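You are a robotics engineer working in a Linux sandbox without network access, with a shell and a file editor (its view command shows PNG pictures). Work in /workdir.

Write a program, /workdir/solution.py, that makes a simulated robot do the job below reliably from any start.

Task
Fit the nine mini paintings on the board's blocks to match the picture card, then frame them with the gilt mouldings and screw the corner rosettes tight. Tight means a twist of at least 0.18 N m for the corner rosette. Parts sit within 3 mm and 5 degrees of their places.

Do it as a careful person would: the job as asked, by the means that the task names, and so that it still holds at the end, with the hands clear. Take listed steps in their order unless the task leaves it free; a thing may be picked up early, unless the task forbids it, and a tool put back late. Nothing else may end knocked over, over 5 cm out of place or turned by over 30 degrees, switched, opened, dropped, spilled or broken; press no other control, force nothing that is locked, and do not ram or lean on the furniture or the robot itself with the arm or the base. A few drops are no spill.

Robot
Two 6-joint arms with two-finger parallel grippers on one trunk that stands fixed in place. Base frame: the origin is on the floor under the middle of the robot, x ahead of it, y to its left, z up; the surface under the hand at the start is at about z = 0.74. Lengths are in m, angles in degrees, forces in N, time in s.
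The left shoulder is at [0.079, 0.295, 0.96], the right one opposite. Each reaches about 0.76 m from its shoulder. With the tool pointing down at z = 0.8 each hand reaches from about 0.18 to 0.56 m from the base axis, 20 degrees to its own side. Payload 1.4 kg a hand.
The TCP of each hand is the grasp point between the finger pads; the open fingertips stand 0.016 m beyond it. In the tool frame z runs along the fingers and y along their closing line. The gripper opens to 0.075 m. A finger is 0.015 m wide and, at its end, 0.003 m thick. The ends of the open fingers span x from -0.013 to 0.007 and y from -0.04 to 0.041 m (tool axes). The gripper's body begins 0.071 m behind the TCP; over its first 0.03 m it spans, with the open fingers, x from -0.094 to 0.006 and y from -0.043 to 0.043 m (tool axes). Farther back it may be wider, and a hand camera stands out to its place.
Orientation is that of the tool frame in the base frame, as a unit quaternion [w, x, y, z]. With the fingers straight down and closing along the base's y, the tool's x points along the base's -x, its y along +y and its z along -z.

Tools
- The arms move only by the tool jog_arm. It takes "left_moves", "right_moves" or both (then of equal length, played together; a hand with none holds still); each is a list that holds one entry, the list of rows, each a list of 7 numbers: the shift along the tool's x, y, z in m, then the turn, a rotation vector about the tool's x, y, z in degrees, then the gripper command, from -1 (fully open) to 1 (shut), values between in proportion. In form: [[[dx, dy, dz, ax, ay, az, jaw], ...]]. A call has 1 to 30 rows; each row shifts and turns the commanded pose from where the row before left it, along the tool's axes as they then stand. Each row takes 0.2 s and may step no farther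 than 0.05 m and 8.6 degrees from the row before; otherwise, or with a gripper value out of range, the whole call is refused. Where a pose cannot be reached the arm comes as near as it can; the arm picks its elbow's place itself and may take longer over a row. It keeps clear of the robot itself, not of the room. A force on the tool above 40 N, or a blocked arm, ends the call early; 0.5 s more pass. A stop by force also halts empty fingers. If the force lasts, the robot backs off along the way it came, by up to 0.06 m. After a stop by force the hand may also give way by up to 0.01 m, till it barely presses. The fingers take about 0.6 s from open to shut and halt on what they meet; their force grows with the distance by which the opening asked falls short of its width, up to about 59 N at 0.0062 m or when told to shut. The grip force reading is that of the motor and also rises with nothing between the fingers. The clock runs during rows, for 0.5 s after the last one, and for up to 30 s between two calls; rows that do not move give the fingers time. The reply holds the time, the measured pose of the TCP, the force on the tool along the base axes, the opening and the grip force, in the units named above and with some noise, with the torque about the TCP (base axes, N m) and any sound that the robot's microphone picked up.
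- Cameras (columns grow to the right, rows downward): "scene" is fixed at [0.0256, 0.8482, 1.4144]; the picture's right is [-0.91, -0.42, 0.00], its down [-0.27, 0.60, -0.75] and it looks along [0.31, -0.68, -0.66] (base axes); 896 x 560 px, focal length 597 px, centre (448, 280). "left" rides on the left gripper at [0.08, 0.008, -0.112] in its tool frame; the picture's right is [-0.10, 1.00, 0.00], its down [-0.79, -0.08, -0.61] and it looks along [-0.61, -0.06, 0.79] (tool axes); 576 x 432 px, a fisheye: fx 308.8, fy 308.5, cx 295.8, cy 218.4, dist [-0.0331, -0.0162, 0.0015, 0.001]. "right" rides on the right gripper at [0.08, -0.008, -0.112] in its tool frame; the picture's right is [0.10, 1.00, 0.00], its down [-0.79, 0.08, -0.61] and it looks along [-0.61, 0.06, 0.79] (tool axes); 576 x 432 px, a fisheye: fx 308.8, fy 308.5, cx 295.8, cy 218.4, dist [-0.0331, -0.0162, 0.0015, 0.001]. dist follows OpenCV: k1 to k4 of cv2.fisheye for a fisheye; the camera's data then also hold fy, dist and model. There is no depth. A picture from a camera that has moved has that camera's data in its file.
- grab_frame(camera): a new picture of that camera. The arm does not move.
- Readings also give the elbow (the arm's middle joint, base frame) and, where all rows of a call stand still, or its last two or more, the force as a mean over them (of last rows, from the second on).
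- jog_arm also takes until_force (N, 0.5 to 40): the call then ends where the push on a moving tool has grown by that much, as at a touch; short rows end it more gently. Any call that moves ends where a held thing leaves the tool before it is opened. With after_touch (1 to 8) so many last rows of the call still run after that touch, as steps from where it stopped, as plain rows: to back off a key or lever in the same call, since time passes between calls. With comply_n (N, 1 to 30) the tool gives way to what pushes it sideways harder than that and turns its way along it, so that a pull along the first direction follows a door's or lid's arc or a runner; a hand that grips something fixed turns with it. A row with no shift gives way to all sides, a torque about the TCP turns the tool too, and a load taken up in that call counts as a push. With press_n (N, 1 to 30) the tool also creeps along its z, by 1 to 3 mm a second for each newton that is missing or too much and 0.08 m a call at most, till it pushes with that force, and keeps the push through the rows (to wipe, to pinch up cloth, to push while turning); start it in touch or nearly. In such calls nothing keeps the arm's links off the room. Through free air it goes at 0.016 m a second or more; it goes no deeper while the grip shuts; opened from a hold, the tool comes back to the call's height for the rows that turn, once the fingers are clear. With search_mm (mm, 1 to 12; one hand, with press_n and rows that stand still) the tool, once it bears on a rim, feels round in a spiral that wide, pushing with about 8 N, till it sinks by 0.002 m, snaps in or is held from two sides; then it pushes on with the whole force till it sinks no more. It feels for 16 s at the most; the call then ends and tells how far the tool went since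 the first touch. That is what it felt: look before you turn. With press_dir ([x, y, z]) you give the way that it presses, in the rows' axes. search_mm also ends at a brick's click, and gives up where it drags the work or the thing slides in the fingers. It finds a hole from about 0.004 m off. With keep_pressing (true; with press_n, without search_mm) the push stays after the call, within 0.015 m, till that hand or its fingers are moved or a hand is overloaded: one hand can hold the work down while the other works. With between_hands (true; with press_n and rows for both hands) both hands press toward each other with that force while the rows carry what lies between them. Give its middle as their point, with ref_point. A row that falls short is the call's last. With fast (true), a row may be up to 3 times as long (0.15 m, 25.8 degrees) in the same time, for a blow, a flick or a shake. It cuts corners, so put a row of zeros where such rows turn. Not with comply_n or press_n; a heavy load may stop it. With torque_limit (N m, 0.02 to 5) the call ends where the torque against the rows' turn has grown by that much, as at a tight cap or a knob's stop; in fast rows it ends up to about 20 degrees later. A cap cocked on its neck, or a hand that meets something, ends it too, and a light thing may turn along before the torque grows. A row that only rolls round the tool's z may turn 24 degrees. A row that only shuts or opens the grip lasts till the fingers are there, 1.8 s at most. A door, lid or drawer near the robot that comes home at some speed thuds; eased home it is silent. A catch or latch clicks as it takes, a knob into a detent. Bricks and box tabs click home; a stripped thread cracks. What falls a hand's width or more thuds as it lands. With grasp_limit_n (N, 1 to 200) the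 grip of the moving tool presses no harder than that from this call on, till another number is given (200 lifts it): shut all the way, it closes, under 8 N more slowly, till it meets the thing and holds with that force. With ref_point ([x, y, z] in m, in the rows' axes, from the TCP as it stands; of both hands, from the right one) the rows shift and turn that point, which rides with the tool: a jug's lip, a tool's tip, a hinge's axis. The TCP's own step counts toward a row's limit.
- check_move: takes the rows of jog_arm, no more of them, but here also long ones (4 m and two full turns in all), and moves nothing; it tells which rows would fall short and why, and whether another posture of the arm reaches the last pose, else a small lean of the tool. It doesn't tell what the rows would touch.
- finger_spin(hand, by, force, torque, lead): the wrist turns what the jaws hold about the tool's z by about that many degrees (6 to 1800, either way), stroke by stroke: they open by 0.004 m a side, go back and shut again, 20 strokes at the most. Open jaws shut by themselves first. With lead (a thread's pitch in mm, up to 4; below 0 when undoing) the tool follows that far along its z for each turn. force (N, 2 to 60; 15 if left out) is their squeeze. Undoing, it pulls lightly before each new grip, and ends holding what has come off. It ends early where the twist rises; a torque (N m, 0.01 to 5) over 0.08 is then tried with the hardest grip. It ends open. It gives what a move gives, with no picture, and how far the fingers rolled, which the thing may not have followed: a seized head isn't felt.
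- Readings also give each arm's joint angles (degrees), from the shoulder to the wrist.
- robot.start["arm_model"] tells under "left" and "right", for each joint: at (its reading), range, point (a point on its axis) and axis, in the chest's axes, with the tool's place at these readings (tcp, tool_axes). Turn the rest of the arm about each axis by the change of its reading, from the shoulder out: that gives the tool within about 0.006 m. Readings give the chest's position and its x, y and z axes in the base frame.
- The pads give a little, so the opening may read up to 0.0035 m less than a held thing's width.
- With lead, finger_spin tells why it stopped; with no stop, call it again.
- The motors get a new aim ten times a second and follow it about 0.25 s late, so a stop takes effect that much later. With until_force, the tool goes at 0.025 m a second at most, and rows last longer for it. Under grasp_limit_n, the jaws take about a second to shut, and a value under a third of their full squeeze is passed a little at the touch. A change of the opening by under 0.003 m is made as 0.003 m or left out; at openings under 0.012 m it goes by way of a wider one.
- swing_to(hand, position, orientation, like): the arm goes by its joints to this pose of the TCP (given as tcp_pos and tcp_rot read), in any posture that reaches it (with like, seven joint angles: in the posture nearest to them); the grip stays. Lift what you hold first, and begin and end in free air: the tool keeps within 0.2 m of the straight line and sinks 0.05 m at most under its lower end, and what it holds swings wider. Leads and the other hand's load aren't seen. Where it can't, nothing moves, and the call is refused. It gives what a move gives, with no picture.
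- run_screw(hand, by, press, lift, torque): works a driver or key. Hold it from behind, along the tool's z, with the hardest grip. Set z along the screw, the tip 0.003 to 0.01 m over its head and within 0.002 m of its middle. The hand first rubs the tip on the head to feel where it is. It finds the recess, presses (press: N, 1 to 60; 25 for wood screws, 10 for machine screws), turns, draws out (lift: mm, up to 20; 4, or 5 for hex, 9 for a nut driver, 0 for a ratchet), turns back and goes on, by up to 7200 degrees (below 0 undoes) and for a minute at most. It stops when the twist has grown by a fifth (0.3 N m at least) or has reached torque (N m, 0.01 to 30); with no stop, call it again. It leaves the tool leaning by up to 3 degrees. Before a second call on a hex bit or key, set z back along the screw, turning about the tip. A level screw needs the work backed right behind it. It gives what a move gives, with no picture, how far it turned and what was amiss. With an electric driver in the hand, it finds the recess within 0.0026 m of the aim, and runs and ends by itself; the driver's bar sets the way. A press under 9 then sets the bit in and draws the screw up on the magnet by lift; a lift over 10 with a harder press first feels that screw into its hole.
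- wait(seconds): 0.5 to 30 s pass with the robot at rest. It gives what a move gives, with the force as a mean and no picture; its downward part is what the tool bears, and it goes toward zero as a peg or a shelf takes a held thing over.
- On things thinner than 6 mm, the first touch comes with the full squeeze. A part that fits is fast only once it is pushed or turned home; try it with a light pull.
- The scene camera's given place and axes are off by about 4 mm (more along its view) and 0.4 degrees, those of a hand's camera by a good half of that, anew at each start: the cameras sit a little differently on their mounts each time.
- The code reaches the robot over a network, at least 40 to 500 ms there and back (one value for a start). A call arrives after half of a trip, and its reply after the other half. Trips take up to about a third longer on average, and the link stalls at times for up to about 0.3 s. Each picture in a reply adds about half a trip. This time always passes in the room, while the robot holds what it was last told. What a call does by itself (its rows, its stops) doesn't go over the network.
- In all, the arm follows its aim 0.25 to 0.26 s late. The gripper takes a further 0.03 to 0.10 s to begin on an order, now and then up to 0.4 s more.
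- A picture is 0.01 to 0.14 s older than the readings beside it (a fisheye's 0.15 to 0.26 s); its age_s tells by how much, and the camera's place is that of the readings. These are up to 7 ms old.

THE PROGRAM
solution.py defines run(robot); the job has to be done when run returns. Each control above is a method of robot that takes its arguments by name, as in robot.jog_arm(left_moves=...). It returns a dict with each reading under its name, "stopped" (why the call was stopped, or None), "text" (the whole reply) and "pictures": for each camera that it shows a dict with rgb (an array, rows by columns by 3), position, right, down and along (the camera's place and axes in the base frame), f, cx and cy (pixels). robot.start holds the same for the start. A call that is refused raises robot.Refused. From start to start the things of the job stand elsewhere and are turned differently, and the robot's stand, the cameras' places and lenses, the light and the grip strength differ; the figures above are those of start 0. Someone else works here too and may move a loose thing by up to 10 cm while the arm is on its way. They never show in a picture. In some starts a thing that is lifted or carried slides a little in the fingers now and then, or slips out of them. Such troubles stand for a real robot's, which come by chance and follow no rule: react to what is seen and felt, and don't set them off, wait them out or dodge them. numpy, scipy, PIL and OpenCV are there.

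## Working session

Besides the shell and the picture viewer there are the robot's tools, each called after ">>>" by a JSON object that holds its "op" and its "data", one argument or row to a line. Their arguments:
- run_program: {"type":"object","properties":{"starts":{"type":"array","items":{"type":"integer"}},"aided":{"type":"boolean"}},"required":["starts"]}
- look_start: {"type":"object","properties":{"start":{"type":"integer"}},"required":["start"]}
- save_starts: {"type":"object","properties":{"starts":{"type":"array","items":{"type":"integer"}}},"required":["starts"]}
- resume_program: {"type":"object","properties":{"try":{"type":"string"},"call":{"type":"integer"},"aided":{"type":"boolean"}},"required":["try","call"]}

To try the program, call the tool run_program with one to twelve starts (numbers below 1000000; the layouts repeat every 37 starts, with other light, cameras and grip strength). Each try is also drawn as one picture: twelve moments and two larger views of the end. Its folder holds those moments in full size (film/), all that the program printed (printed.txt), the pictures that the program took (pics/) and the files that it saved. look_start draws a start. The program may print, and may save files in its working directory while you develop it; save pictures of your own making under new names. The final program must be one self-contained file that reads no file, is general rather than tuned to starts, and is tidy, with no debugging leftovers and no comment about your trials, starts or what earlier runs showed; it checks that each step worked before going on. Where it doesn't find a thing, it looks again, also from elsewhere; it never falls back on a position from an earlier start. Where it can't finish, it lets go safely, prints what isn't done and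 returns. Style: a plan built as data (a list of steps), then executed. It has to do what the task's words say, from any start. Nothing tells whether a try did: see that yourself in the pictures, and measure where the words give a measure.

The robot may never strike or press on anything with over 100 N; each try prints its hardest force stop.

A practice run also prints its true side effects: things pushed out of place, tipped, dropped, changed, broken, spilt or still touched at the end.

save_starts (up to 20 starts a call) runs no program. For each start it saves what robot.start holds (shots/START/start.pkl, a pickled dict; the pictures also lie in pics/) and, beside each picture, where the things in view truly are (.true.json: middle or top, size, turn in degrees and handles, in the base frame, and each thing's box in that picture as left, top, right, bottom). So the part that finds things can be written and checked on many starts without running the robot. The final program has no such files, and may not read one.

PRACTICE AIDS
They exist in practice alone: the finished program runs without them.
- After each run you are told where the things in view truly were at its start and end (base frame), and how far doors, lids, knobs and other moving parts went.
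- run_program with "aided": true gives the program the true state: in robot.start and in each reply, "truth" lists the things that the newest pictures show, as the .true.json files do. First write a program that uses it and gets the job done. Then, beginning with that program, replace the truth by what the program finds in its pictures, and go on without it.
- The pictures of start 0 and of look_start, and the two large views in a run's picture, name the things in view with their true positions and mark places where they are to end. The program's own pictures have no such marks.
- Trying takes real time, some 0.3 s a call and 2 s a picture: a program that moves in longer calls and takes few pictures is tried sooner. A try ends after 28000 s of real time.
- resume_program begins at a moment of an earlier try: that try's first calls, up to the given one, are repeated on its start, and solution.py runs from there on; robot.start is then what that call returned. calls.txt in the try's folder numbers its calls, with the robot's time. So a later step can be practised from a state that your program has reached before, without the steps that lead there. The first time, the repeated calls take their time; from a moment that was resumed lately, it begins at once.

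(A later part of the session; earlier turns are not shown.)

>>> {"op": "run_program", "data": {
  "starts": [2008,2009]
}}

```text
start 2008: the program ran to its end; ended at 4443 s after 2903 calls; force stops 0; side effects: none; picture: runs/039_start2008/film.png
truly, at the start (base frame, m): mounting board middle [0.489, -0.045, 0.757], turned 79.0 degrees; mini painting middle [0.463, 0.315, 0.746], turned -55.0 degrees; mini painting middle [0.367, 0.262, 0.746], turned 35.0 degrees; mini painting middle [0.689, 0.038, 0.746], turned -174.0 degrees; mini painting middle [0.722, 0.284, 0.746], turned -42.0 degrees; mini painting middle [0.349, 0.46, 0.746], turned -175.0 degrees; mini painting middle [0.351, 0.161, 0.746], turned 85.0 degrees; mini painting middle [0.586, 0.441, 0.746], turned -145.0 degrees; mini painting middle [0.549, 0.216, 0.746], turned -165.0 degrees; mini painting middle [0.477, 0.47, 0.746], turned -160.0 degrees; gilt moulding middle [0.485, -0.365, 0.747], turned -179.0 degrees; gilt moulding middle [0.448, -0.242, 0.747], turned -180.0 degrees; gilt moulding middle [0.454, -0.285, 0.747], turned -179.0 degrees; gilt moulding middle [0.425, -0.554, 0.747], turned -10.0 degrees; corner rosette middle [0.32, -0.479, 0.746], turned -111.0 degrees; corner rosette middle [0.315, -0.406, 0.746], turned 92.0 degrees
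truly, at the end (base frame, m): mounting board middle [0.448, 0.029, 0.757], turned 89.0 degrees; mini painting middle [0.516, 0.094, 0.762], turned -91.0 degrees; mini painting middle [0.514, 0.028, 0.762], turned -92.0 degrees; mini painting middle [0.513, -0.038, 0.762], turned -91.0 degrees; mini painting middle [0.45, 0.095, 0.762], turned -91.0 degrees; mini painting middle [0.438, 0.038, 0.768], turned -92.0 degrees; mini painting middle [0.447, -0.037, 0.762], turned -91.0 degrees; mini painting middle [0.384, 0.096, 0.762], turned -91.0 degrees; mini painting middle [0.382, 0.03, 0.762], turned -91.0 degrees; mini painting middle [0.381, -0.035, 0.762], turned -91.0 degrees; gilt moulding middle [0.334, 0.032, 0.759], turned -91.0 degrees; gilt moulding middle [0.446, -0.085, 0.759], turned -1.0 degrees; gilt moulding middle [0.451, 0.144, 0.759], turned 179.0 degrees; gilt moulding middle [0.563, 0.027, 0.759], turned 89.0 degrees; corner rosette middle [0.331, -0.083, 0.772], turned -79.0 degrees; corner rosette middle [0.561, -0.088, 0.778], turned 133.0 degrees
1: the board has been moved
bring the board within reach: the board has been moved
lay moulding 2: the board has been moved
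bring the board within reach: the board has been moved
lay moulding 3: the board has been moved
bring the board within reach: the board has been moved
bring the board within reach: the board has been moved
start rosette 1: the rosette is not where it was
bring the board within reach: the board has been moved
bring the board within reach: the board has been moved
start rosette 1: the rosette is not where it was
bring the board within reach: the board has been moved
bring the board within reach: the board has been moved
check moulding 1: stopped in row 19 (left hand): the arm was blocked; the commanded pose is now the measured one
bring the board within reach: the board is not where it was
bring the board within reach: the board has been moved
bring the board within reach: the board has been moved
bring the board within reach: the board has been moved
check moulding 1: stopped in row 12 (left hand): the arm was blocked (hand on something outside); the commanded pose is now the measured one
tighten rosette 2: the board has been moved
bring the board within reach: the board has been moved
bring the board within reach: the board has been moved
bring the board within reach: the board did not come along
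bring the board within reach: the fingers met something
bring the board within reach: the board has been moved
bring the board within reach: the board has been moved
bring the board within reach: the board has been moved
tighten rosette 4: the board is not where it was
bring the board within reach: the fingers met something
bring the board within reach: the board has been moved
bring the board within reach: the fingers met something
bring the board within reach: the board has been moved
bring the board within reach: the board has been moved
tighten rosette 4: the board has been moved
bring the board within reach: the fingers met something
bring the board within reach: the board has been moved
bring the board within reach: the fingers met something
bring the board within reach: the fingers met something
Not done: bring the board within reach; check moulding 1; check moulding 4; tighten rosette 4; check painting 1; check painting 2; check painting 3; check painting 4; check painting 5; check painting 6; check painting 7; check painting 8; check painting 9; check rosette 1; check rosette 2; check rosette 3; check rosette 4; slide the board back

start 2009: the program ran to its end; ended at 2738 s after 1569 calls; force stops 0; side effects: none; picture: runs/039_start2009/film.png
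truly, at the start (base frame, m): mounting board middle [0.38, -0.01, 0.757], turned -90.0 degrees; mini painting middle [0.377, 0.339, 0.746], turned 154.0 degrees; mini painting middle [0.243, 0.182, 0.746], turned -131.0 degrees; mini painting middle [0.591, 0.352, 0.746], turned 94.0 degrees; mini painting middle [0.583, 0.28, 0.746], turned 93.0 degrees; mini painting middle [0.371, 0.439, 0.746], turned -155.0 degrees; mini painting middle [0.371, 0.243, 0.746], turned 108.0 degrees; mini painting middle [0.242, 0.302, 0.746], turned 88.0 degrees; mini painting middle [0.212, -0.011, 0.746], turned 180.0 degrees; mini painting middle [0.565, 0.116, 0.746], turned 142.0 degrees; gilt moulding middle [0.382, -0.191, 0.747], turned -1.0 degrees; gilt moulding middle [0.325, -0.242, 0.747], turned 176.0 degrees; gilt moulding middle [0.392, -0.298, 0.747], turned -178.0 degrees; gilt moulding middle [0.595, -0.419, 0.747], turned -3.0 degrees; corner rosette middle [0.404, -0.508, 0.746], turned -139.0 degrees; corner rosette middle [0.392, -0.37, 0.746], turned -90.0 degrees
truly, at the end (base frame, m): mounting board middle [0.393, 0.008, 0.757], turned -94.0 degrees; mini painting middle [0.463, 0.069, 0.762], turned -94.0 degrees; mini painting middle [0.459, 0.004, 0.762], turned -94.0 degrees; mini painting middle [0.455, -0.062, 0.762], turned -93.0 degrees; mini painting middle [0.398, 0.074, 0.762], turned -94.0 degrees; mini painting middle [0.393, 0.008, 0.762], turned -94.0 degrees; mini painting middle [0.389, -0.058, 0.762], turned -94.0 degrees; mini painting middle [0.332, 0.078, 0.762], turned -93.0 degrees; mini painting middle [0.327, 0.012, 0.762], turned -93.0 degrees; mini painting middle [0.323, -0.054, 0.762], turned -94.0 degrees; gilt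 moulding middle [0.386, -0.106, 0.759], turned -4.0 degrees; gilt moulding middle [0.279, 0.015, 0.759], turned -94.0 degrees; gilt moulding middle [0.401, 0.122, 0.759], turned 176.0 degrees; gilt moulding middle [0.509, 0.001, 0.759], turned 87.0 degrees; corner rosette middle [0.286, 0.13, 0.772], turned -105.0 degrees; corner rosette middle [0.515, 0.116, 0.772], turned -117.0 degrees
lay moulding 4: the moulding does not go between its studs
Done.
```

```bash
cd /workdir; cp solution.py tmp/plain_039.py; head -30 runs/039_start2008/printed.txt | cut -c1-100; ls runs/039_start2008 runs/039_start2008/pics | head -20; ls runs/039_start2008/pics | wc -l; head -5 runs/039_start2008/calls.txt | cut -c1-300
```

```text
read the card and find the parts: stopped in row 9 (left hand): the arm was blocked; the commanded p
read the card and find the parts: the card's picture is not seen whole
read the card and find the parts: the card's picture is not seen whole
read the card and find the parts: stopped in row 9 (left hand): the arm was blocked; the commanded p
read the card and find the parts: stopped in row 9 (left hand): the arm was blocked; the commanded p
bring the board within reach: the painting is not where it was
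fit painting 1: the board has been moved
fit painting 3: the painting is not where it was
fit painting 4: the painting lies out of this grasp's reach
fit painting 5: stopped in row 14 (left hand): the arm was blocked; the commanded pose is now the me
fit painting 7: the board is not where it was
fit painting 3: the painting is not where it was
fit painting 4: the painting is not where it was
fit painting 3: the painting is not where it was
fit painting 4: the board is not where it was
fit painting 3: stopped in row 1 (left hand): the arm was blocked (hand on something outside); the c
fit painting 4: the painting is not where it was
fit painting 3: stopped in row 1 (left hand): the arm was blocked (hand on something outside); the c
fit painting 4: stopped in row 12 (left hand): the arm was blocked; the commanded pose is now the me
fit painting 3: the painting is not where it was
fit painting 4: the painting does not go onto its block
fit painting 3: the painting is not where it was
lay moulding 1: the board has been moved
bring the board within reach: the board has been moved
lay moulding 2: the board has been moved
bring the board within reach: the board has been moved
lay moulding 3: the board has been moved
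bring the board within reach: the board has been moved
bring the board within reach: the board has been moved
start rosette 1: the rosette is not where it was
runs/039_start2008:
calls.txt
film
film.png
pics
printed.txt
solution.py

runs/039_start2008/pics:
000_left.json
000_left.png
000_right.json
000_right.png
000_scene.json
000_scene.png
005_left.json
005_left.png
007_left.json
007_left.png
010_left.json
1342
1 2.9 s jog_arm
2 5.9 s jog_arm
3 7.5 s wait
4 7.6 s grab_frame
5 10.5 s jog_arm
```

View /workdir/runs/039_start2008/film.png

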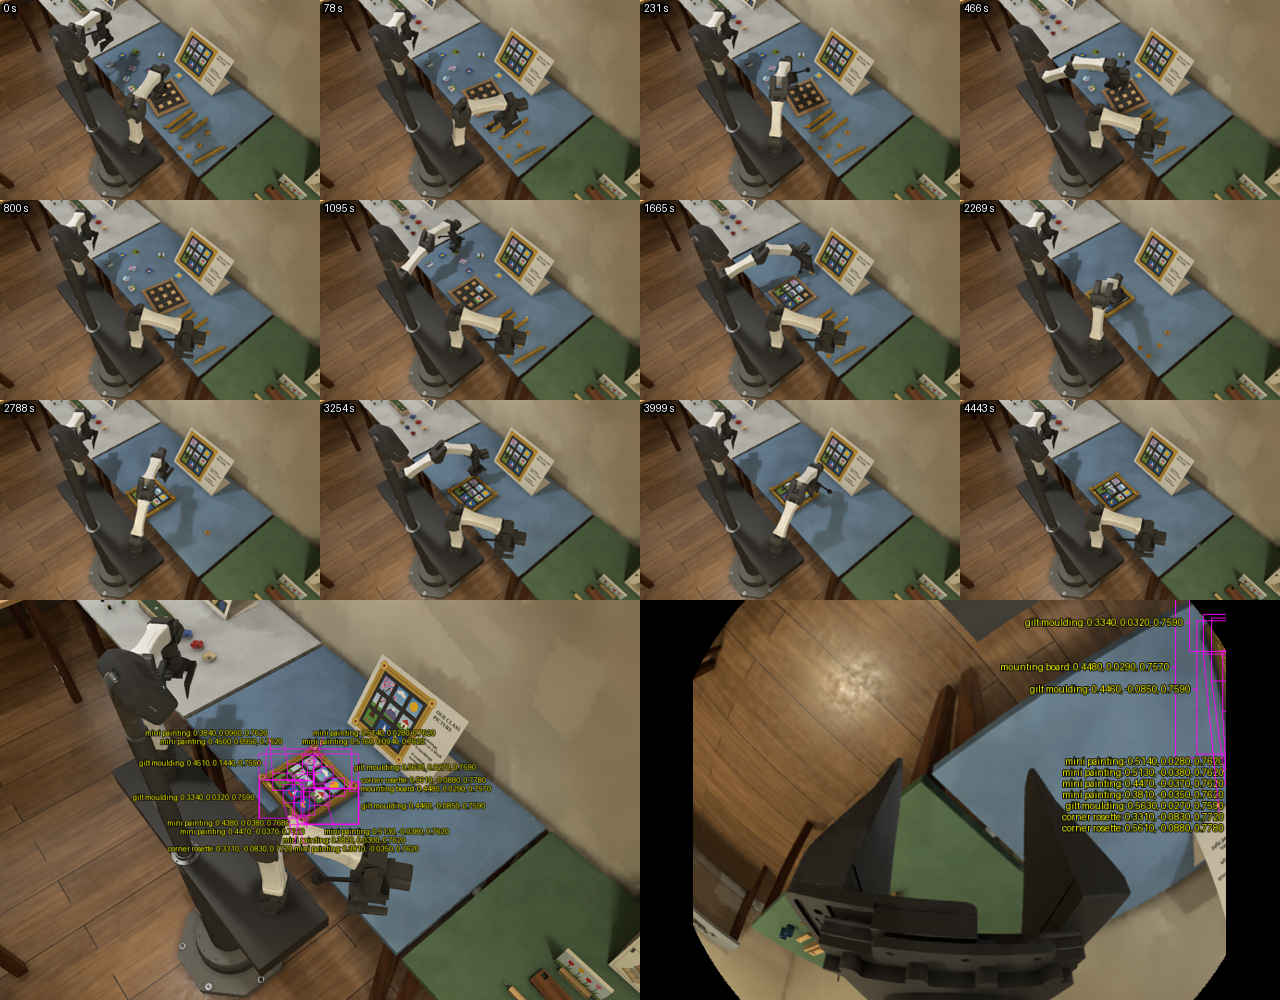

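```bash
cd /workdir; wc -l src/*.py; cat src/h_job.py
```

```text
   109 src/a_geometry.py
   210 src/b_arm.py
   154 src/c_shapes.py
   248 src/d_vision.py
    64 src/e_calibration.py
   353 src/f_scene.py
   177 src/g_room.py
   650 src/h_job.py
    80 src/i_plan.py
  2045 total
# ------------------------------------------------------------------------------------------ job

# Hand poses of the left arm (x, y, z, heading, tilt); the right arm mirrors them.
SURVEY = [(0.42, 0.50, 0.98, 90, 0), (0.44, 0.32, 0.98, 90, 0), (0.42, 0.40, 0.98, 0, 25), (0.30, 0.40, 0.98, 0, 0),
          (0.44, 0.28, 0.98, -90, 0), (0.40, 0.10, 0.98, 0, 20), (0.36, 0.10, 1.0, 0, 45), (0.48, 0.12, 0.98, 0, 45)]
PARKED = (0.2, 0.47, 0.98, 45, 0)
MOST_TOUCHES, MOST_STROKES = 18, 18
SEEN_OFF = shift(0.9 * MM)  # a held rosette looks this much farther from the camera than its hole is
GRIP_HEIGHT = 0.0315  # of the fingertips on a started rosette, in the board's frame: any lower, they sweep the mouldings out
LIGHT_PULL = 3  # N
PLAY = 2 * MM  # left between mouldings and studs at first: a rosette that snaps onto its stud jolts the board
TWIST_RISE, TIGHT = 0.15, 0.38  # N m; TIGHT leaves room for the error of the reading


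def mirrored(arm, x, y, z, heading, tilt):
    return stance(x, y * arm.side, z, heading * arm.side, tilt)


class Job:
    """The robot's skills for this job."""

    def __init__(self, robot):
        self.robot, self.scene = robot, Scene()
        self.arms = [Arm(robot, "left"), Arm(robot, "right")]
        self.first_views = [View(arm, robot.start["pictures"][arm.name]) for arm in self.arms]
        self.random, self.doubt = np.random.default_rng(0), 0.0

    def room(self, without=None):
        return Room(self.scene, self.arms, without)

    def choose(self, efforts, otherwise):
        """The index of the least effort; the more often a step has failed, the more chance has a say."""
        if not np.isfinite(efforts).any():
            raise Setback(otherwise)
        return np.unravel_index((efforts + self.doubt * self.random.random(np.shape(efforts))).argmin(), np.shape(efforts))

    # ---- moving and looking

    def park(self, arm):
        if norm(place_of(arm.hand) - place_of(mirrored(arm, *PARKED))) > 0.04:
            arm.follow(self.room().way(arm, mirrored(arm, *PARKED)))

    def travel(self, arm, goal):
        self.park(self.arms[arm is self.arms[0]])
        arm.follow(self.room().way(arm, goal), rest=2)

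    def look(self, arm):
        if arm.joints[2] < STEADY_ELBOW + 20 * DEG:
            arm.pause(1)
        picture = self.robot.grab_frame(camera=arm.name)["pictures"][arm.name]
        arm.read_camera(picture)
        return View(arm, picture)

    def look_from(self, arm, hand):
        self.travel(arm, hand)
        return self.look(arm)

    def look_at(self, part):
        """Looks at a fitted part from where it shows well, and measures the board."""
        room, choices, efforts = self.room(), [], []
        for view in self.first_views:
            hands = room.viewpoints(view.arm, part.pose)
            if len(hands):
                choices += [(view.arm, hand) for hand in hands]
                efforts += list(room.view_efforts(view, hands, part))
        arm, hand = choices[self.choose(efforts, "there is nowhere to look from")[0]]
        arm.opening = FULLY_OPEN
        view = self.look_from(arm, hand)
        self.see_board(view)
        return view

    def nearest_arm(self, pose):
        return self.arms[int(pose[1, 3] < 0)]

    def get_to_know(self, arm):
        """Looks over an arm's side of the table and calibrates the arm. Returns its views and the board's pose."""
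        arm.opening = FULLY_OPEN
        views = [self.look_from(arm, mirrored(arm, *pose)) for pose in SURVEY]
        arm.fingertips = find_fingertips(views)
        board, sightings = search_bare_board(views)
        board, _ = calibrate(arm, sightings, board)
        board_views = [self.look_from(arm, hand) for hand in self.room().outlooks(arm, board, 7)]
        for _ in range(2):
            board, agreeing = recalibrate(arm, views + board_views, board)
        if agreeing < 7:
            raise Setback(f"the views of the {arm.name} hand do not agree")
        return views, board

    def survey(self):
        """Calibrates the arms, reads the card and finds the parts."""
        scene = self.scene
        views, boards = zip(*(self.get_to_know(arm) for arm in self.arms))
        scene.board = boards[1]
        if miss(*boards)[0] < 0.025:
            scene.board = boards[0] @ motion(step_of(inv(boards[0]) @ boards[1]) / 2)
            for arm, board in zip(self.arms, boards):
                arm.frame = scene.board @ inv(board) @ arm.frame
        scene.board_home = scene.board
        self.read_card([view for some in views for view in some[-2:]][::-1])
        views = views[0] + views[1]
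        scene.set_table(views)
        scene.working_pose = self.room().working_pose()
        scene.parts = scene.paintings + [Part(kind, shape) for kind, shape in [(MOULDING, MOULDING_SHAPE), (ROSETTE, ROSETTE_SHAPE)] * 4]
        scene.search_parts(views, scene.parts)

    def read_card(self, views):
        card = next((card for card in (sight_card(view, search_card(view)) for view in views) if card is not None), None)
        if card is None:
            raise Setback("the card is not in sight")
        self.scene.set_card(card)
        arm = self.nearest_arm(card)
        for aside in (0, 0.07, -0.07):
            if len(read_artworks(views, card)) < len(CELLS):
                views.append(self.look_from(arm, stance(min(card[0, 3] - 0.2, 0.5), card[1, 3] + aside, 1.03, 0, 45)))
        arts = read_artworks(views, card)
        if len(arts) < len(CELLS):
            raise Setback("the card's picture is not seen whole")
        self.scene.paintings = [Part(PAINTING, painting_shape(art)) for art in arts]

    def find(self, part):
        """Looks for a part around where it was last, and then all over the table. If it stands on edge, it is tipped over."""
        tour = [(arm, mirrored(arm, *pose)) for arm in self.arms[::1 if part.kind is PAINTING else -1] for pose in SURVEY]
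        for near in (self.scene.board, part.last_known):
            if near is not None:
                arm = self.nearest_arm(near)
                tour = [(arm, hand) for hand in self.room().outlooks(arm, near, 3)] + tour
        views = []
        for arm, hand in tour:
            arm.opening = FULLY_OPEN
            views.append(self.look_from(arm, hand))
            self.scene.review(views[-1])
            if part.pose is not None:
                return
        if (standing := self.scene.search_standing(views)) is not None:
            part.lose(standing)
            self.tip_over(standing @ HEADINGS[::len(HEADINGS) // 2])
        if part.pose is None:
            raise Setback(f"a {part.kind.name} is not to be found")

    def see_board(self, view, within=np.inf):
        """Measures the board in a view; it has to lie within some distance of where it was."""
        before = self.scene.board
        if not (self.scene.sight_board(view) or self.scene.search_board(view)):
            raise Setback("the board is not where it was")
        if miss(self.scene.board, before)[0] > within:
            raise Setback("the board has been moved")

    # ---- carrying

    def lower(self, arm, hand, within):
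        """Lowers the hand gently to a pose. Returns whether it came near enough in height."""
        for extra in (0, 3 * MM):
            arm.go(shift(z=-extra) @ hand, stride=5 * MM, rest=2, free=False)
            if miss(arm.hand, hand)[1] < within:
                return True
        return False

    def descend(self, arm, hand, locate):
        """Goes down to a hand pose; on the way, locate(view) tells that pose anew."""
        hand = locate(self.look_from(arm, shift(z=HOVER) @ hand))
        arm.go(shift(z=0.02) @ hand, stride=0.015)
        arm.settle(shift(z=0.02) @ hand, 1.5 * MM)
        hand = locate(self.look(arm))
        arm.settle(shift(z=0.02) @ hand, 1.5 * MM)
        if not self.lower(arm, hand, 4 * MM):
            raise Setback("the fingers met something")
        arm.settle(hand, 1.2 * MM)

    def grasp(self, arm, hand, width, locate):
        arm.opening = width + 0.014
        self.descend(arm, hand, locate)
        arm.grip(0)
        if abs(arm.gap - width + 1 * MM) > 2.5 * MM:
            raise Setback("the fingers did not close on the part")

    def see_part(self, view, part):
        """Measures a loose part anew, and searches the view for it if it has been moved."""
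        guess = part.pose
        flat = guess[2, 3] < TABLE + 6 * MM and lean_of(guess) < 3 * DEG
        found = self.scene.sight(view, part, levelled(guess) if flat else guess, 7 * MM, 3 * MM, (1 if flat else 3) * DEG)
        if found:
            part.pose = levelled(found.pose) if flat else found.pose
        else:
            part.lose()
            self.scene.review(view)
        if part.pose is not None and part.kind is ROSETTE:
            part.pose = part.pose @ turn(Z, yaw_of(guess) - yaw_of(part.pose))
        if part.pose is None or miss(part.pose, guess)[0] > 0.02 or miss(part.pose, guess)[2] > 12 * DEG:
            raise Setback(f"the {part.kind.name} is not where it was")

    def take(self, hop):
        """Grasps a part and lifts it. A rosette that lies face down is pinched high, so that it can pivot."""
        arm, part, width = hop.arm, hop.part, hop.part.kind.width
        grasp = shift(z=5 * MM * (part.face_down and part.kind is ROSETTE)) @ hop.grasp

        def locate(view):
            self.see_part(view, part)
            hand, room = part.pose @ grasp, self.room(part)
            if not arm.reaches(hand, -3 * MM):
                raise Setback(f"the {part.kind.name} lies out of this grasp's reach")
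            arm.opening = width + next((play for play in (0.014, 0.009)
                                        if not room.meets(apply(hand, hand_cloud(width + play + 2 * MM)), 0)), 0.006)
            return hand

        part.pose = part.pose @ turn(Z, yaw_of(hop.source) - yaw_of(part.pose))
        self.grasp(arm, hop.source @ grasp, width, locate)
        arm.held, arm.load = part, inv(arm.hand) @ part.pose
        part.lose()
        arm.go(shift(z=HOVER) @ arm.hand, stride=0.015, rest=2)
        self.see_load(self.look(arm))

    def see_load(self, view):
        """Measures how the part sits in the hand. Returns whether the picture shows that."""
        arm, part = view.arm, view.arm.held
        if arm.gap < part.kind.width - 5 * MM:
            raise Setback(f"the {part.kind.name} has slipped from the fingers")
        if part.kind is ROSETTE and self.scene.over_board(view.hand):
            found = fit_held(view, GEM, arm.load, 1.5 * MM, 1e-5, 1e-4)
        else:
            found = fit_held(view, part.shape, arm.load, 1.5 * MM, 1 * MM, (1 if part.kind is MOULDING else 3) * DEG)
            if found.support < 0.85:
                moved = fit_held(view, part.shape, arm.load, 6 * MM, 3.5 * MM, 12 * DEG)
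                moved = fit_held(view, part.shape, inv(view.hand) @ moved.pose, 1.5 * MM, 1 * MM, 3 * DEG)
                found = moved if moved.support > max(0.85, found.support + 0.1) else found
        seen = found.support > (0.8 if part.kind is MOULDING else 0.65)
        if seen:
            arm.load = inv(view.hand) @ found.pose
        return seen

    def let_go(self, arm, aside=np.eye(4)):
        """Opens the fingers a little and lifts the hand off the part, with some shift aside."""
        part = arm.held
        part.pose, arm.held = arm.hand @ arm.load, None
        arm.go(arm.hand, free=False)
        arm.grip(part.kind.width + 7 * MM)
        arm.go(aside @ shift(z=0.015) @ arm.hand, stride=5 * MM, rest=0, free=False)
        arm.go(shift(z=HOVER - 0.01) @ arm.hand, stride=0.015, rest=2)

    def lay_down(self, arm, spot):
        self.see_load(self.look_from(arm, shift(z=HOVER) @ spot @ inv(arm.load)))
        hand = spot @ inv(arm.load)
        arm.go(shift(z=0.015) @ hand, stride=0.015)
        if not self.lower(arm, shift(z=-2 * MM) @ hand, 7 * MM):
            raise Setback("the spot on the table is not free")
        self.let_go(arm)

    def push(self, part, contact, length):
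        """Pushes a part along the table with the shut fingers, from a contact on its rim."""
        before, run = part.pose, shift(np.array([-RUN_UP, length]))
        index, grasp = self.choose(self.room(part).efforts(FINGER, contact @ run).sum(0), f"the {part.kind.name} lies out of reach")
        arm, grasp, contact = self.arms[index], FINGER.grasps[grasp], inv(levelled(before)) @ contact

        def locate(view):
            self.see_part(view, part)
            return shift(z=0.015) @ levelled(part.pose) @ contact @ run[0] @ grasp

        arm.opening = 0
        self.descend(arm, shift(z=0.015) @ levelled(before) @ contact @ run[0] @ grasp, locate)
        start, end = levelled(part.pose) @ contact @ run @ grasp
        part.lose(end)
        arm.go(start, end, stride=5 * MM, rest=2, free=False)
        self.look_around(arm)

    def look_around(self, arm):
        """Lifts the empty hand and looks where things have got to."""
        arm.go(shift(z=0.03) @ arm.hand, stride=0.01, free=False)
        arm.opening, hands = FULLY_OPEN, self.room().viewpoints(arm, arm.hand)
        efforts = norm(arm.solve(hands)[0] - arm.joints, axis=1) + 3 * lean_of(hands)
        self.scene.review(self.look_from(arm, hands[self.choose(efforts, "there is nowhere to look from")]))

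    def tip_over(self, spots):
        """Sweeps the shut fingers through one of these poses, along its x, above what lies flat."""
        runs = spots[:, None] @ shift(np.array([-0.035, 0.035]), 0, 0.019)
        way, index, grasp = self.choose([self.room().efforts(FINGER, run).sum(0) for run in runs], "a part stands out of reach")
        arm, (start, end) = self.arms[index], runs[way] @ FINGER.grasps[grasp]
        arm.opening = 0
        self.travel(arm, shift(z=HOVER) @ start)
        arm.go(start, end, stride=8 * MM, free=False)
        self.look_around(arm)

    def turn_over(self, part):
        """Stands a part on its edge and draws it on over that edge, while it pivots in a light grip."""
        def spots_in(room):
            spots, efforts = room.spots(part, near, self.random, widened(room.charts[0], 0.03))
            efforts = efforts.reshape(*efforts.shape[:2], -1, len(TILTS))
            efforts = efforts + efforts[..., -1:] + np.where(np.equal(TILTS, TILTS[0]), 0, np.inf)
            return spots, efforts.reshape(*efforts.shape[:2], -1)

        near, width = part.pose, part.kind.width
        hop = self.fetch([part], spots_in)
        arm, spot = hop.arm, levelled(hop.target @ hop.grasp)
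        x, z = np.array([(0.6, 0.6, -0.2), (0.5, 0.5, 0.35)]) * width + np.array([(20, 0, -10), (10, -10, -8)]) * MM
        start, *path = spot @ stance(x, 0, z, 0, TILTS[-1])
        self.travel(arm, shift(z=0.02) @ start)
< truncated lines 306-379 >
...lf):
        self.turn_over(next(part for part in self.scene.loose() if part.face_down))

    def put_aside(self, part, keep_clear=0):
        near = part.pose
        hop = self.fetch([part], lambda room: room.spots(part, near, self.random, keep_clear))
        self.lay_down(hop.arm, hop.target)

    def clear_board(self):
        """Takes a stray part off the board, unless it proves to sit in its place."""
        part = self.scene.strays()[0]
        part.place = self.scene.place_near(part)
        if part.place is None or not self.is_home(part):
            part.place = None
            self.put_aside(part)

    # ---- the board

    def board_is_at(self, pose, within):
        aside, _, angle = miss(self.scene.board, pose)
        return aside < within and angle < 6 * within

    def board_suits(self):
        scene = self.scene
        if scene.fitted():
            return scene.is_complete() or np.isfinite(self.room().framing_effort(scene.board))
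        return self.board_is_at(scene.working_pose, 8 * MM)

    def board_is_back(self):
        return self.board_is_at(self.scene.board_home, 0.035)

    def return_board(self):
        """Slides the board back to just short of where it stood."""
        scene = self.scene
        scene.part_at(PAINTING_PLACES[4]).checked = False
        self.slide_board(shift(*0.015 * unit(place_of(scene.board) - place_of(scene.board_home))) @ scene.board_home)

    def pull_board(self):
        """Slides the board within reach, after clearing its way."""
        scene = self.scene
        path = widened(paint(blank(), apply(np.array([scene.board, scene.working_pose]), BOARD[0].hull).reshape(-1, 3), 1), 8 * MM)
        for part in scene.loose():
            if part.pose is not None and at(path, part.hull).any():
                self.put_aside(part, widened(path, 0.015))
        self.slide_board(scene.working_pose)

    def slide_board(self, goal):
        """Slides the board by its middle, with the fingers closing along the way if they can."""
        scene = self.scene
        handle = MIDDLE_PAINTING if scene.part_at(PAINTING_PLACES[4]) else MIDDLE_BLOCK
        efforts = self.room().efforts(handle, scene.board[None], fingers=False)[0]
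        efforts += abs((scene.board @ handle.grasps)[:, :3, X] @ unit(place_of(goal) - place_of(scene.board)))
        efforts += self.room().efforts(handle, goal[None], fingers=False)[0]
        index, grasp = self.choose(efforts, "the board is out of reach")
        arm, grasp = self.arms[index], handle.grasps[grasp]

        def locate(view):
            self.see_board(view, 0.02)
            return levelled(scene.board) @ grasp

        self.grasp(arm, scene.board @ grasp, handle.width, locate)
        grasp = inv(levelled(scene.board)) @ arm.hand
        arm.haul(goal @ grasp)
        scene.set_board(levelled(arm.hand @ inv(grasp)))
        arm.grip(handle.width + 8 * MM)
        arm.go(shift(z=HOVER + 0.02) @ arm.hand, stride=0.01, rest=2)
        self.see_board(self.look(arm))
        if miss(scene.board, goal)[0] > 0.012:
            raise Setback("the board did not come along")

    # ---- fitting

    def bring(self, parts, place):
        """Brings one of these parts over its place. Returns the arm and the place, turned as the part will be."""
        hop = self.fetch(parts, lambda room: room.fitting(parts[0].kind, self.scene.board, place, FIRST_TURN))
        if hop.part.face_down:
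            raise Setback(f"the {hop.part.kind.name} lies face down")
        place = place @ turn(Z, np.round(yaw_of(inv(self.scene.board @ place) @ hop.target) / (15 * DEG)) * 15 * DEG)
        self.travel(hop.arm, raised(self.scene.board @ place, TABLE + 0.055) @ inv(hop.arm.load))
        self.see_work(hop.arm)
        return hop.arm, place

    def see_work(self, arm):
        """Measures the held part and the board in one picture. Returns the part's pose in the board's frame."""
        view, load = self.look(arm), arm.load
        self.see_load(view)
        self.see_board(view, 0.03)
        if lean_of(inv(load) @ arm.load) > 10 * DEG:
            raise Setback(f"the {arm.held.kind.name} has swung in the fingers")
        return inv(self.scene.board) @ view.hand @ arm.load

    def hand_for(self, arm, pose):
        """The hand's pose that puts the held part at a pose in the board's frame."""
        return self.scene.board @ pose @ inv(arm.load)

    def align(self, arm, pose, within):
        """Holds the part at a pose over the board, going by sight."""
        for _ in range(3):
            arm.go(self.hand_for(arm, pose), stride=0.01)
            arm.settle(self.hand_for(arm, pose), within)
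            aside, above, angle = miss(self.see_work(arm), pose)
            if aside < 1.5 * within and abs(above) < 2.5 * MM and angle < 1.5 * DEG:
                return

    def steer(self, arm, pose, arrived, tries, firm=(1, 1, 0)):
        """Slides the held part toward a pose by sight. The aim leads it ever more against friction where it is
        firm (1), gives way where it is soft (-1), and hunts about if that does not do. Returns whether it has arrived."""
        lead, firm, seen = np.zeros(3), np.array(firm), inv(self.scene.board) @ arm.hand @ arm.load
        for count in range(tries):
            error = place_of(inv(pose) @ seen)
            lead = np.clip(np.where(firm < 0, error, lead - firm * error * (count > 0)), -7 * MM, 7 * MM)
            hunt = self.random.normal(0, 1.2 * MM, 3) * abs(firm) * (count > 2)
            arm.go(self.hand_for(arm, pose @ shift(*lead + hunt)), stride=4 * MM, rest=2, free=False)
            seen = self.see_work(arm)
            if arrived(seen):
                return True
        return False

    def leave_fitted(self, arm, place, aside=np.eye(4)):
        """Lets go of a part and makes sure that it sits in its place."""
        part = arm.held
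        self.let_go(arm, aside)
        part.place, part.pose = place, self.scene.board @ place
        view = self.look(arm)
        if not self.scene.sight_board(view) or part.kind is MOULDING or not self.scene.sits(view, part):
            self.check(part)

    def fit_painting(self, place):
        arm, _ = self.bring([part for part, its in zip(self.scene.paintings, PAINTING_PLACES) if its is place], place)
        for _ in range(3):
            self.align(arm, shift(z=0.012) @ place, 0.8 * MM)
            if self.steer(arm, place, lambda seen: miss(seen, place)[1] < 3 * MM, 6):
                return self.leave_fitted(arm, place)
        raise Setback("the painting does not go onto its block")

    def lay_moulding(self, place):
        """Lowers a moulding beside its studs, slides it in till its mitres centre it, and sets it down with some play."""
        def gap(seen):
            return (inv(place) @ seen)[1, 3]

        arm, _ = self.bring(self.scene.loose(MOULDING), place)
        beside = np.clip(arm.solve(self.hand_for(arm, place))[1] - 0.01, 8 * MM, 0.016)
        outside = 0.03 if self.scene.rosettes_on(place) else beside
        self.align(arm, place @ shift(0, outside, 0.032), 1.5 * MM)
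        for out in sorted({outside, beside}, reverse=True):
            self.align(arm, place @ shift(0, out, 4 * MM), 1 * MM)
        self.steer(arm, place @ shift(0, -1 * MM, 2 * MM), lambda seen: gap(seen) < 0.8 * MM, 5, (-1, 1, 0.5))
        self.steer(arm, place @ shift(0, PLAY, -3 * MM), lambda seen: abs(gap(seen) - PLAY) < 0.9 * MM, 5, (-1, 1, 0))
        if np.greater(miss(inv(self.scene.board) @ arm.hand @ arm.load, place)[:2], (7 * MM, 5 * MM)).any():
            raise Setback("the moulding does not go between its studs")
        self.leave_fitted(arm, place, shift(*(self.scene.board @ place)[:3, Y] * -1.5 * MM))

    def touch(self, arm, pose):
        """Sets the held rosette down lightly at a pose over the board. Returns the height at which it stops."""
        hover = shift(z=5.5 * MM) @ pose
        arm.go(shift(z=5 * MM) @ arm.hand, self.hand_for(arm, hover), stride=4 * MM)
        self.see_work(arm)
        arm.settle(self.hand_for(arm, hover), (1.2 * MM, 1.2 * MM, 3 * MM), 2)
        arm.go(self.hand_for(arm, shift(z=-4.5 * MM) @ pose), stride=3 * MM, rest=2, free=False)
        return (arm.hand @ arm.load)[2, 3] + FLEX * arm.force[Z]

    def is_fast(self, arm):
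        """Pulls lightly at the held rosette. Returns whether its thread holds it."""
        start = arm.hand
        for rise in np.arange(2, 11, 2) * MM:
            arm.go(shift(z=rise) @ start, rest=2, free=False)
            if arm.force[Z] < -LIGHT_PULL or miss(arm.hand, start)[1] > 3 * MM:
                break
        return arm.force[Z] < -LIGHT_PULL

    def start_rosette(self, place):
        """Feels for the top of a stud, tries the rosette on it until it sinks lower than that, and turns it onto the thread."""
        self.scene.doubt_all()
        arm, top = self.bring(self.scene.loose(ROSETTE), place)
        felt = np.mean([self.touch(arm, top @ shift(0, aside)) for aside in (-5 * MM, 5 * MM)])
        level, sight = (self.scene.board @ top)[2, 3], place_of(inv(arm.load) @ arm.mount())
        arm.load = arm.load @ shift(*(level - felt) * sight / sight[Z])
        for count in range(MOST_TOUCHES):
            aside = self.random.normal(0, min(count / 4, 1) * MM, 2)
            if self.touch(arm, top @ SEEN_OFF @ shift(*aside)) < level + 0.45 * SUNK:
                turned = top @ turn(Z, np.linspace(0, -FIRST_TURN, 13)) @ SEEN_OFF
                arm.go(*self.hand_for(arm, shift(z=-4.5 * MM) @ turned), rest=2, free=False)
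                if self.is_fast(arm):
                    return self.leave_fitted(arm, place)
        raise Setback("the rosette does not go onto its stud")

    def resists(self, arm):
        """Turns the gripped rosette on in small steps, far enough for the fingers to settle between its lobes.
        Returns whether the twist shows it to be tight."""
        centre, twists = shift(*place_of(arm.hand)), []
        for hand in centre @ turn(Z, np.arange(-2, -41, -2) * DEG) @ inv(centre) @ arm.hand:
            arm.go(hand, rest=3, free=False)
            twists.append(arm.torque[Z])
            if max(twists) > TIGHT or len(twists) > 4 and max(twists) < TWIST_RISE:
                break
        return max(twists) > TIGHT

    def stroke(self, arm, hands, gently):
        """Grips a started rosette and turns it along these hand poses. Returns whether it resists."""
        arm.settle(shift(z=0.012) @ hands[0], 4 * MM)
        if not self.lower(arm, hands[0], 6 * MM):
            raise Setback("the fingers met something")
        arm.settle(hands[0], (3 * MM, 3 * MM, 1.2 * MM), 6)
        arm.grip(0)
        if abs(arm.gap - ROSETTE.width + 1.5 * MM) > 2.5 * MM:
            raise Setback("the fingers did not close on the rosette")
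        if miss(arm.hand, hands[0])[1] < -2 * MM:
            return False
        if not gently:
            with suppress(Setback):
                arm.go(*hands[1:], free=False, torque_limit=TWIST_RISE)
                return False
        return self.resists(arm)

    def tighten(self, place):
        """Screws a started rosette down, stroke by stroke, until it has resisted in two grips running."""
        scene, part = self.scene, self.scene.part_at(place)
        scene.doubt_all()
        heading, index, grasp = self.choose(self.room(part).fitting(ROSETTE, scene.board, place)[1], "the rosette is out of reach")
        arm, over, resisted = self.arms[index], shift(z=0.012), False
        grasps = HEADINGS[heading] @ turn(Z, np.linspace(0, -STROKE, 25)) @ ROSETTE.grasps[grasp]
        arm.opening = ROSETTE.width + 0.02
        self.travel(arm, over @ scene.board @ place @ shift(z=0.01) @ grasps[0])
        for _ in range(MOST_STROKES):
            view = self.look(arm)
            self.see_board(view, 0.02)
            if not scene.sits(view, part):
                self.check(part)
                raise Setback("the rosette is not where the hand expects it")
            hands = levelled(scene.board @ shift(*place_of(inv(scene.board) @ part.pose)[:2], GRIP_HEIGHT - ROSETTE.depth)) @ grasps
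            resists = self.stroke(arm, hands, gently=resisted)
            arm.go(arm.hand, free=False)
            arm.grip(ROSETTE.width + 0.02)
            if resists and resisted:
                part.tight = True
                return arm.go(shift(z=HOVER) @ arm.hand, stride=0.01, free=False)
            arm.go(over @ arm.hand, over @ hands[0], rest=2)
            resisted = resists
        raise Setback("the rosette does not get tight")

    # ---- checking

    def nudge(self, part, along, play):
        """Pushes a moulding in from outside with the shut fingers, so far from its middle, and leaves it some play."""
        scene, outside, inside = self.scene, part.place @ shift(along, 0.03), part.place @ shift(along, 0.012 + 2 * play)
        index, grasp = self.choose(self.room().efforts(NUDGE, (scene.board @ outside)[None])[0], "the moulding is out of reach")
        arm, grasp = self.arms[index], NUDGE.grasps[grasp]
        arm.opening = 0
        self.see_board(self.look_from(arm, shift(z=HOVER) @ scene.board @ outside @ grasp), 0.02)
        start = scene.board @ outside @ grasp
        if self.lower(arm, start, 4 * MM):
            arm.go(scene.board @ inside @ grasp, stride=3 * MM, rest=2, free=False)
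        arm.go(start, shift(z=HOVER) @ start, stride=0.01, free=False)

    def is_home(self, part):
        """Looks, if need be from several sides, whether a part sits in its place; nudges a moulding that has crept out."""
        play = PLAY * bool(self.scene.loose(ROSETTE))
        for count in range(6):
            view = self.look_at(part)
            if part.kind is not MOULDING and self.scene.sits(view, part):
                return True
            if part.kind is MOULDING and (gaps := self.scene.gaps(view, part)) is not None:
                out = (gaps > (1 + 0.3 * count) * MM + 1.75 * play) & ~self.scene.clamped_ends(part)
                if out.any():
                    self.nudge(part, 0.6 * MOULDING_ENDS[out, X].mean(), play)
                    continue
                if np.hypot(gaps.mean(), np.ptp(gaps) / 2) < 2.7 * MM + 1.75 * play:
                    return True
            self.doubt += 1
        return False

    def check(self, part):
        """A part that does not sit in its place counts as loose again; a moulding under rosettes only if it is found beside the board."""
        place = part.place
        part.checked = self.is_home(part)
        if not part.checked:
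            part.lose()
            if part.kind is MOULDING and self.scene.rosettes_on(place):
                with suppress(Setback):
                    self.find(part)
                if part.pose is None or self.scene.over_board(part.pose):
                    part.place, part.pose = place, self.scene.board @ place
            raise Setback(f"the {part.kind.name} does not sit in its place")
```

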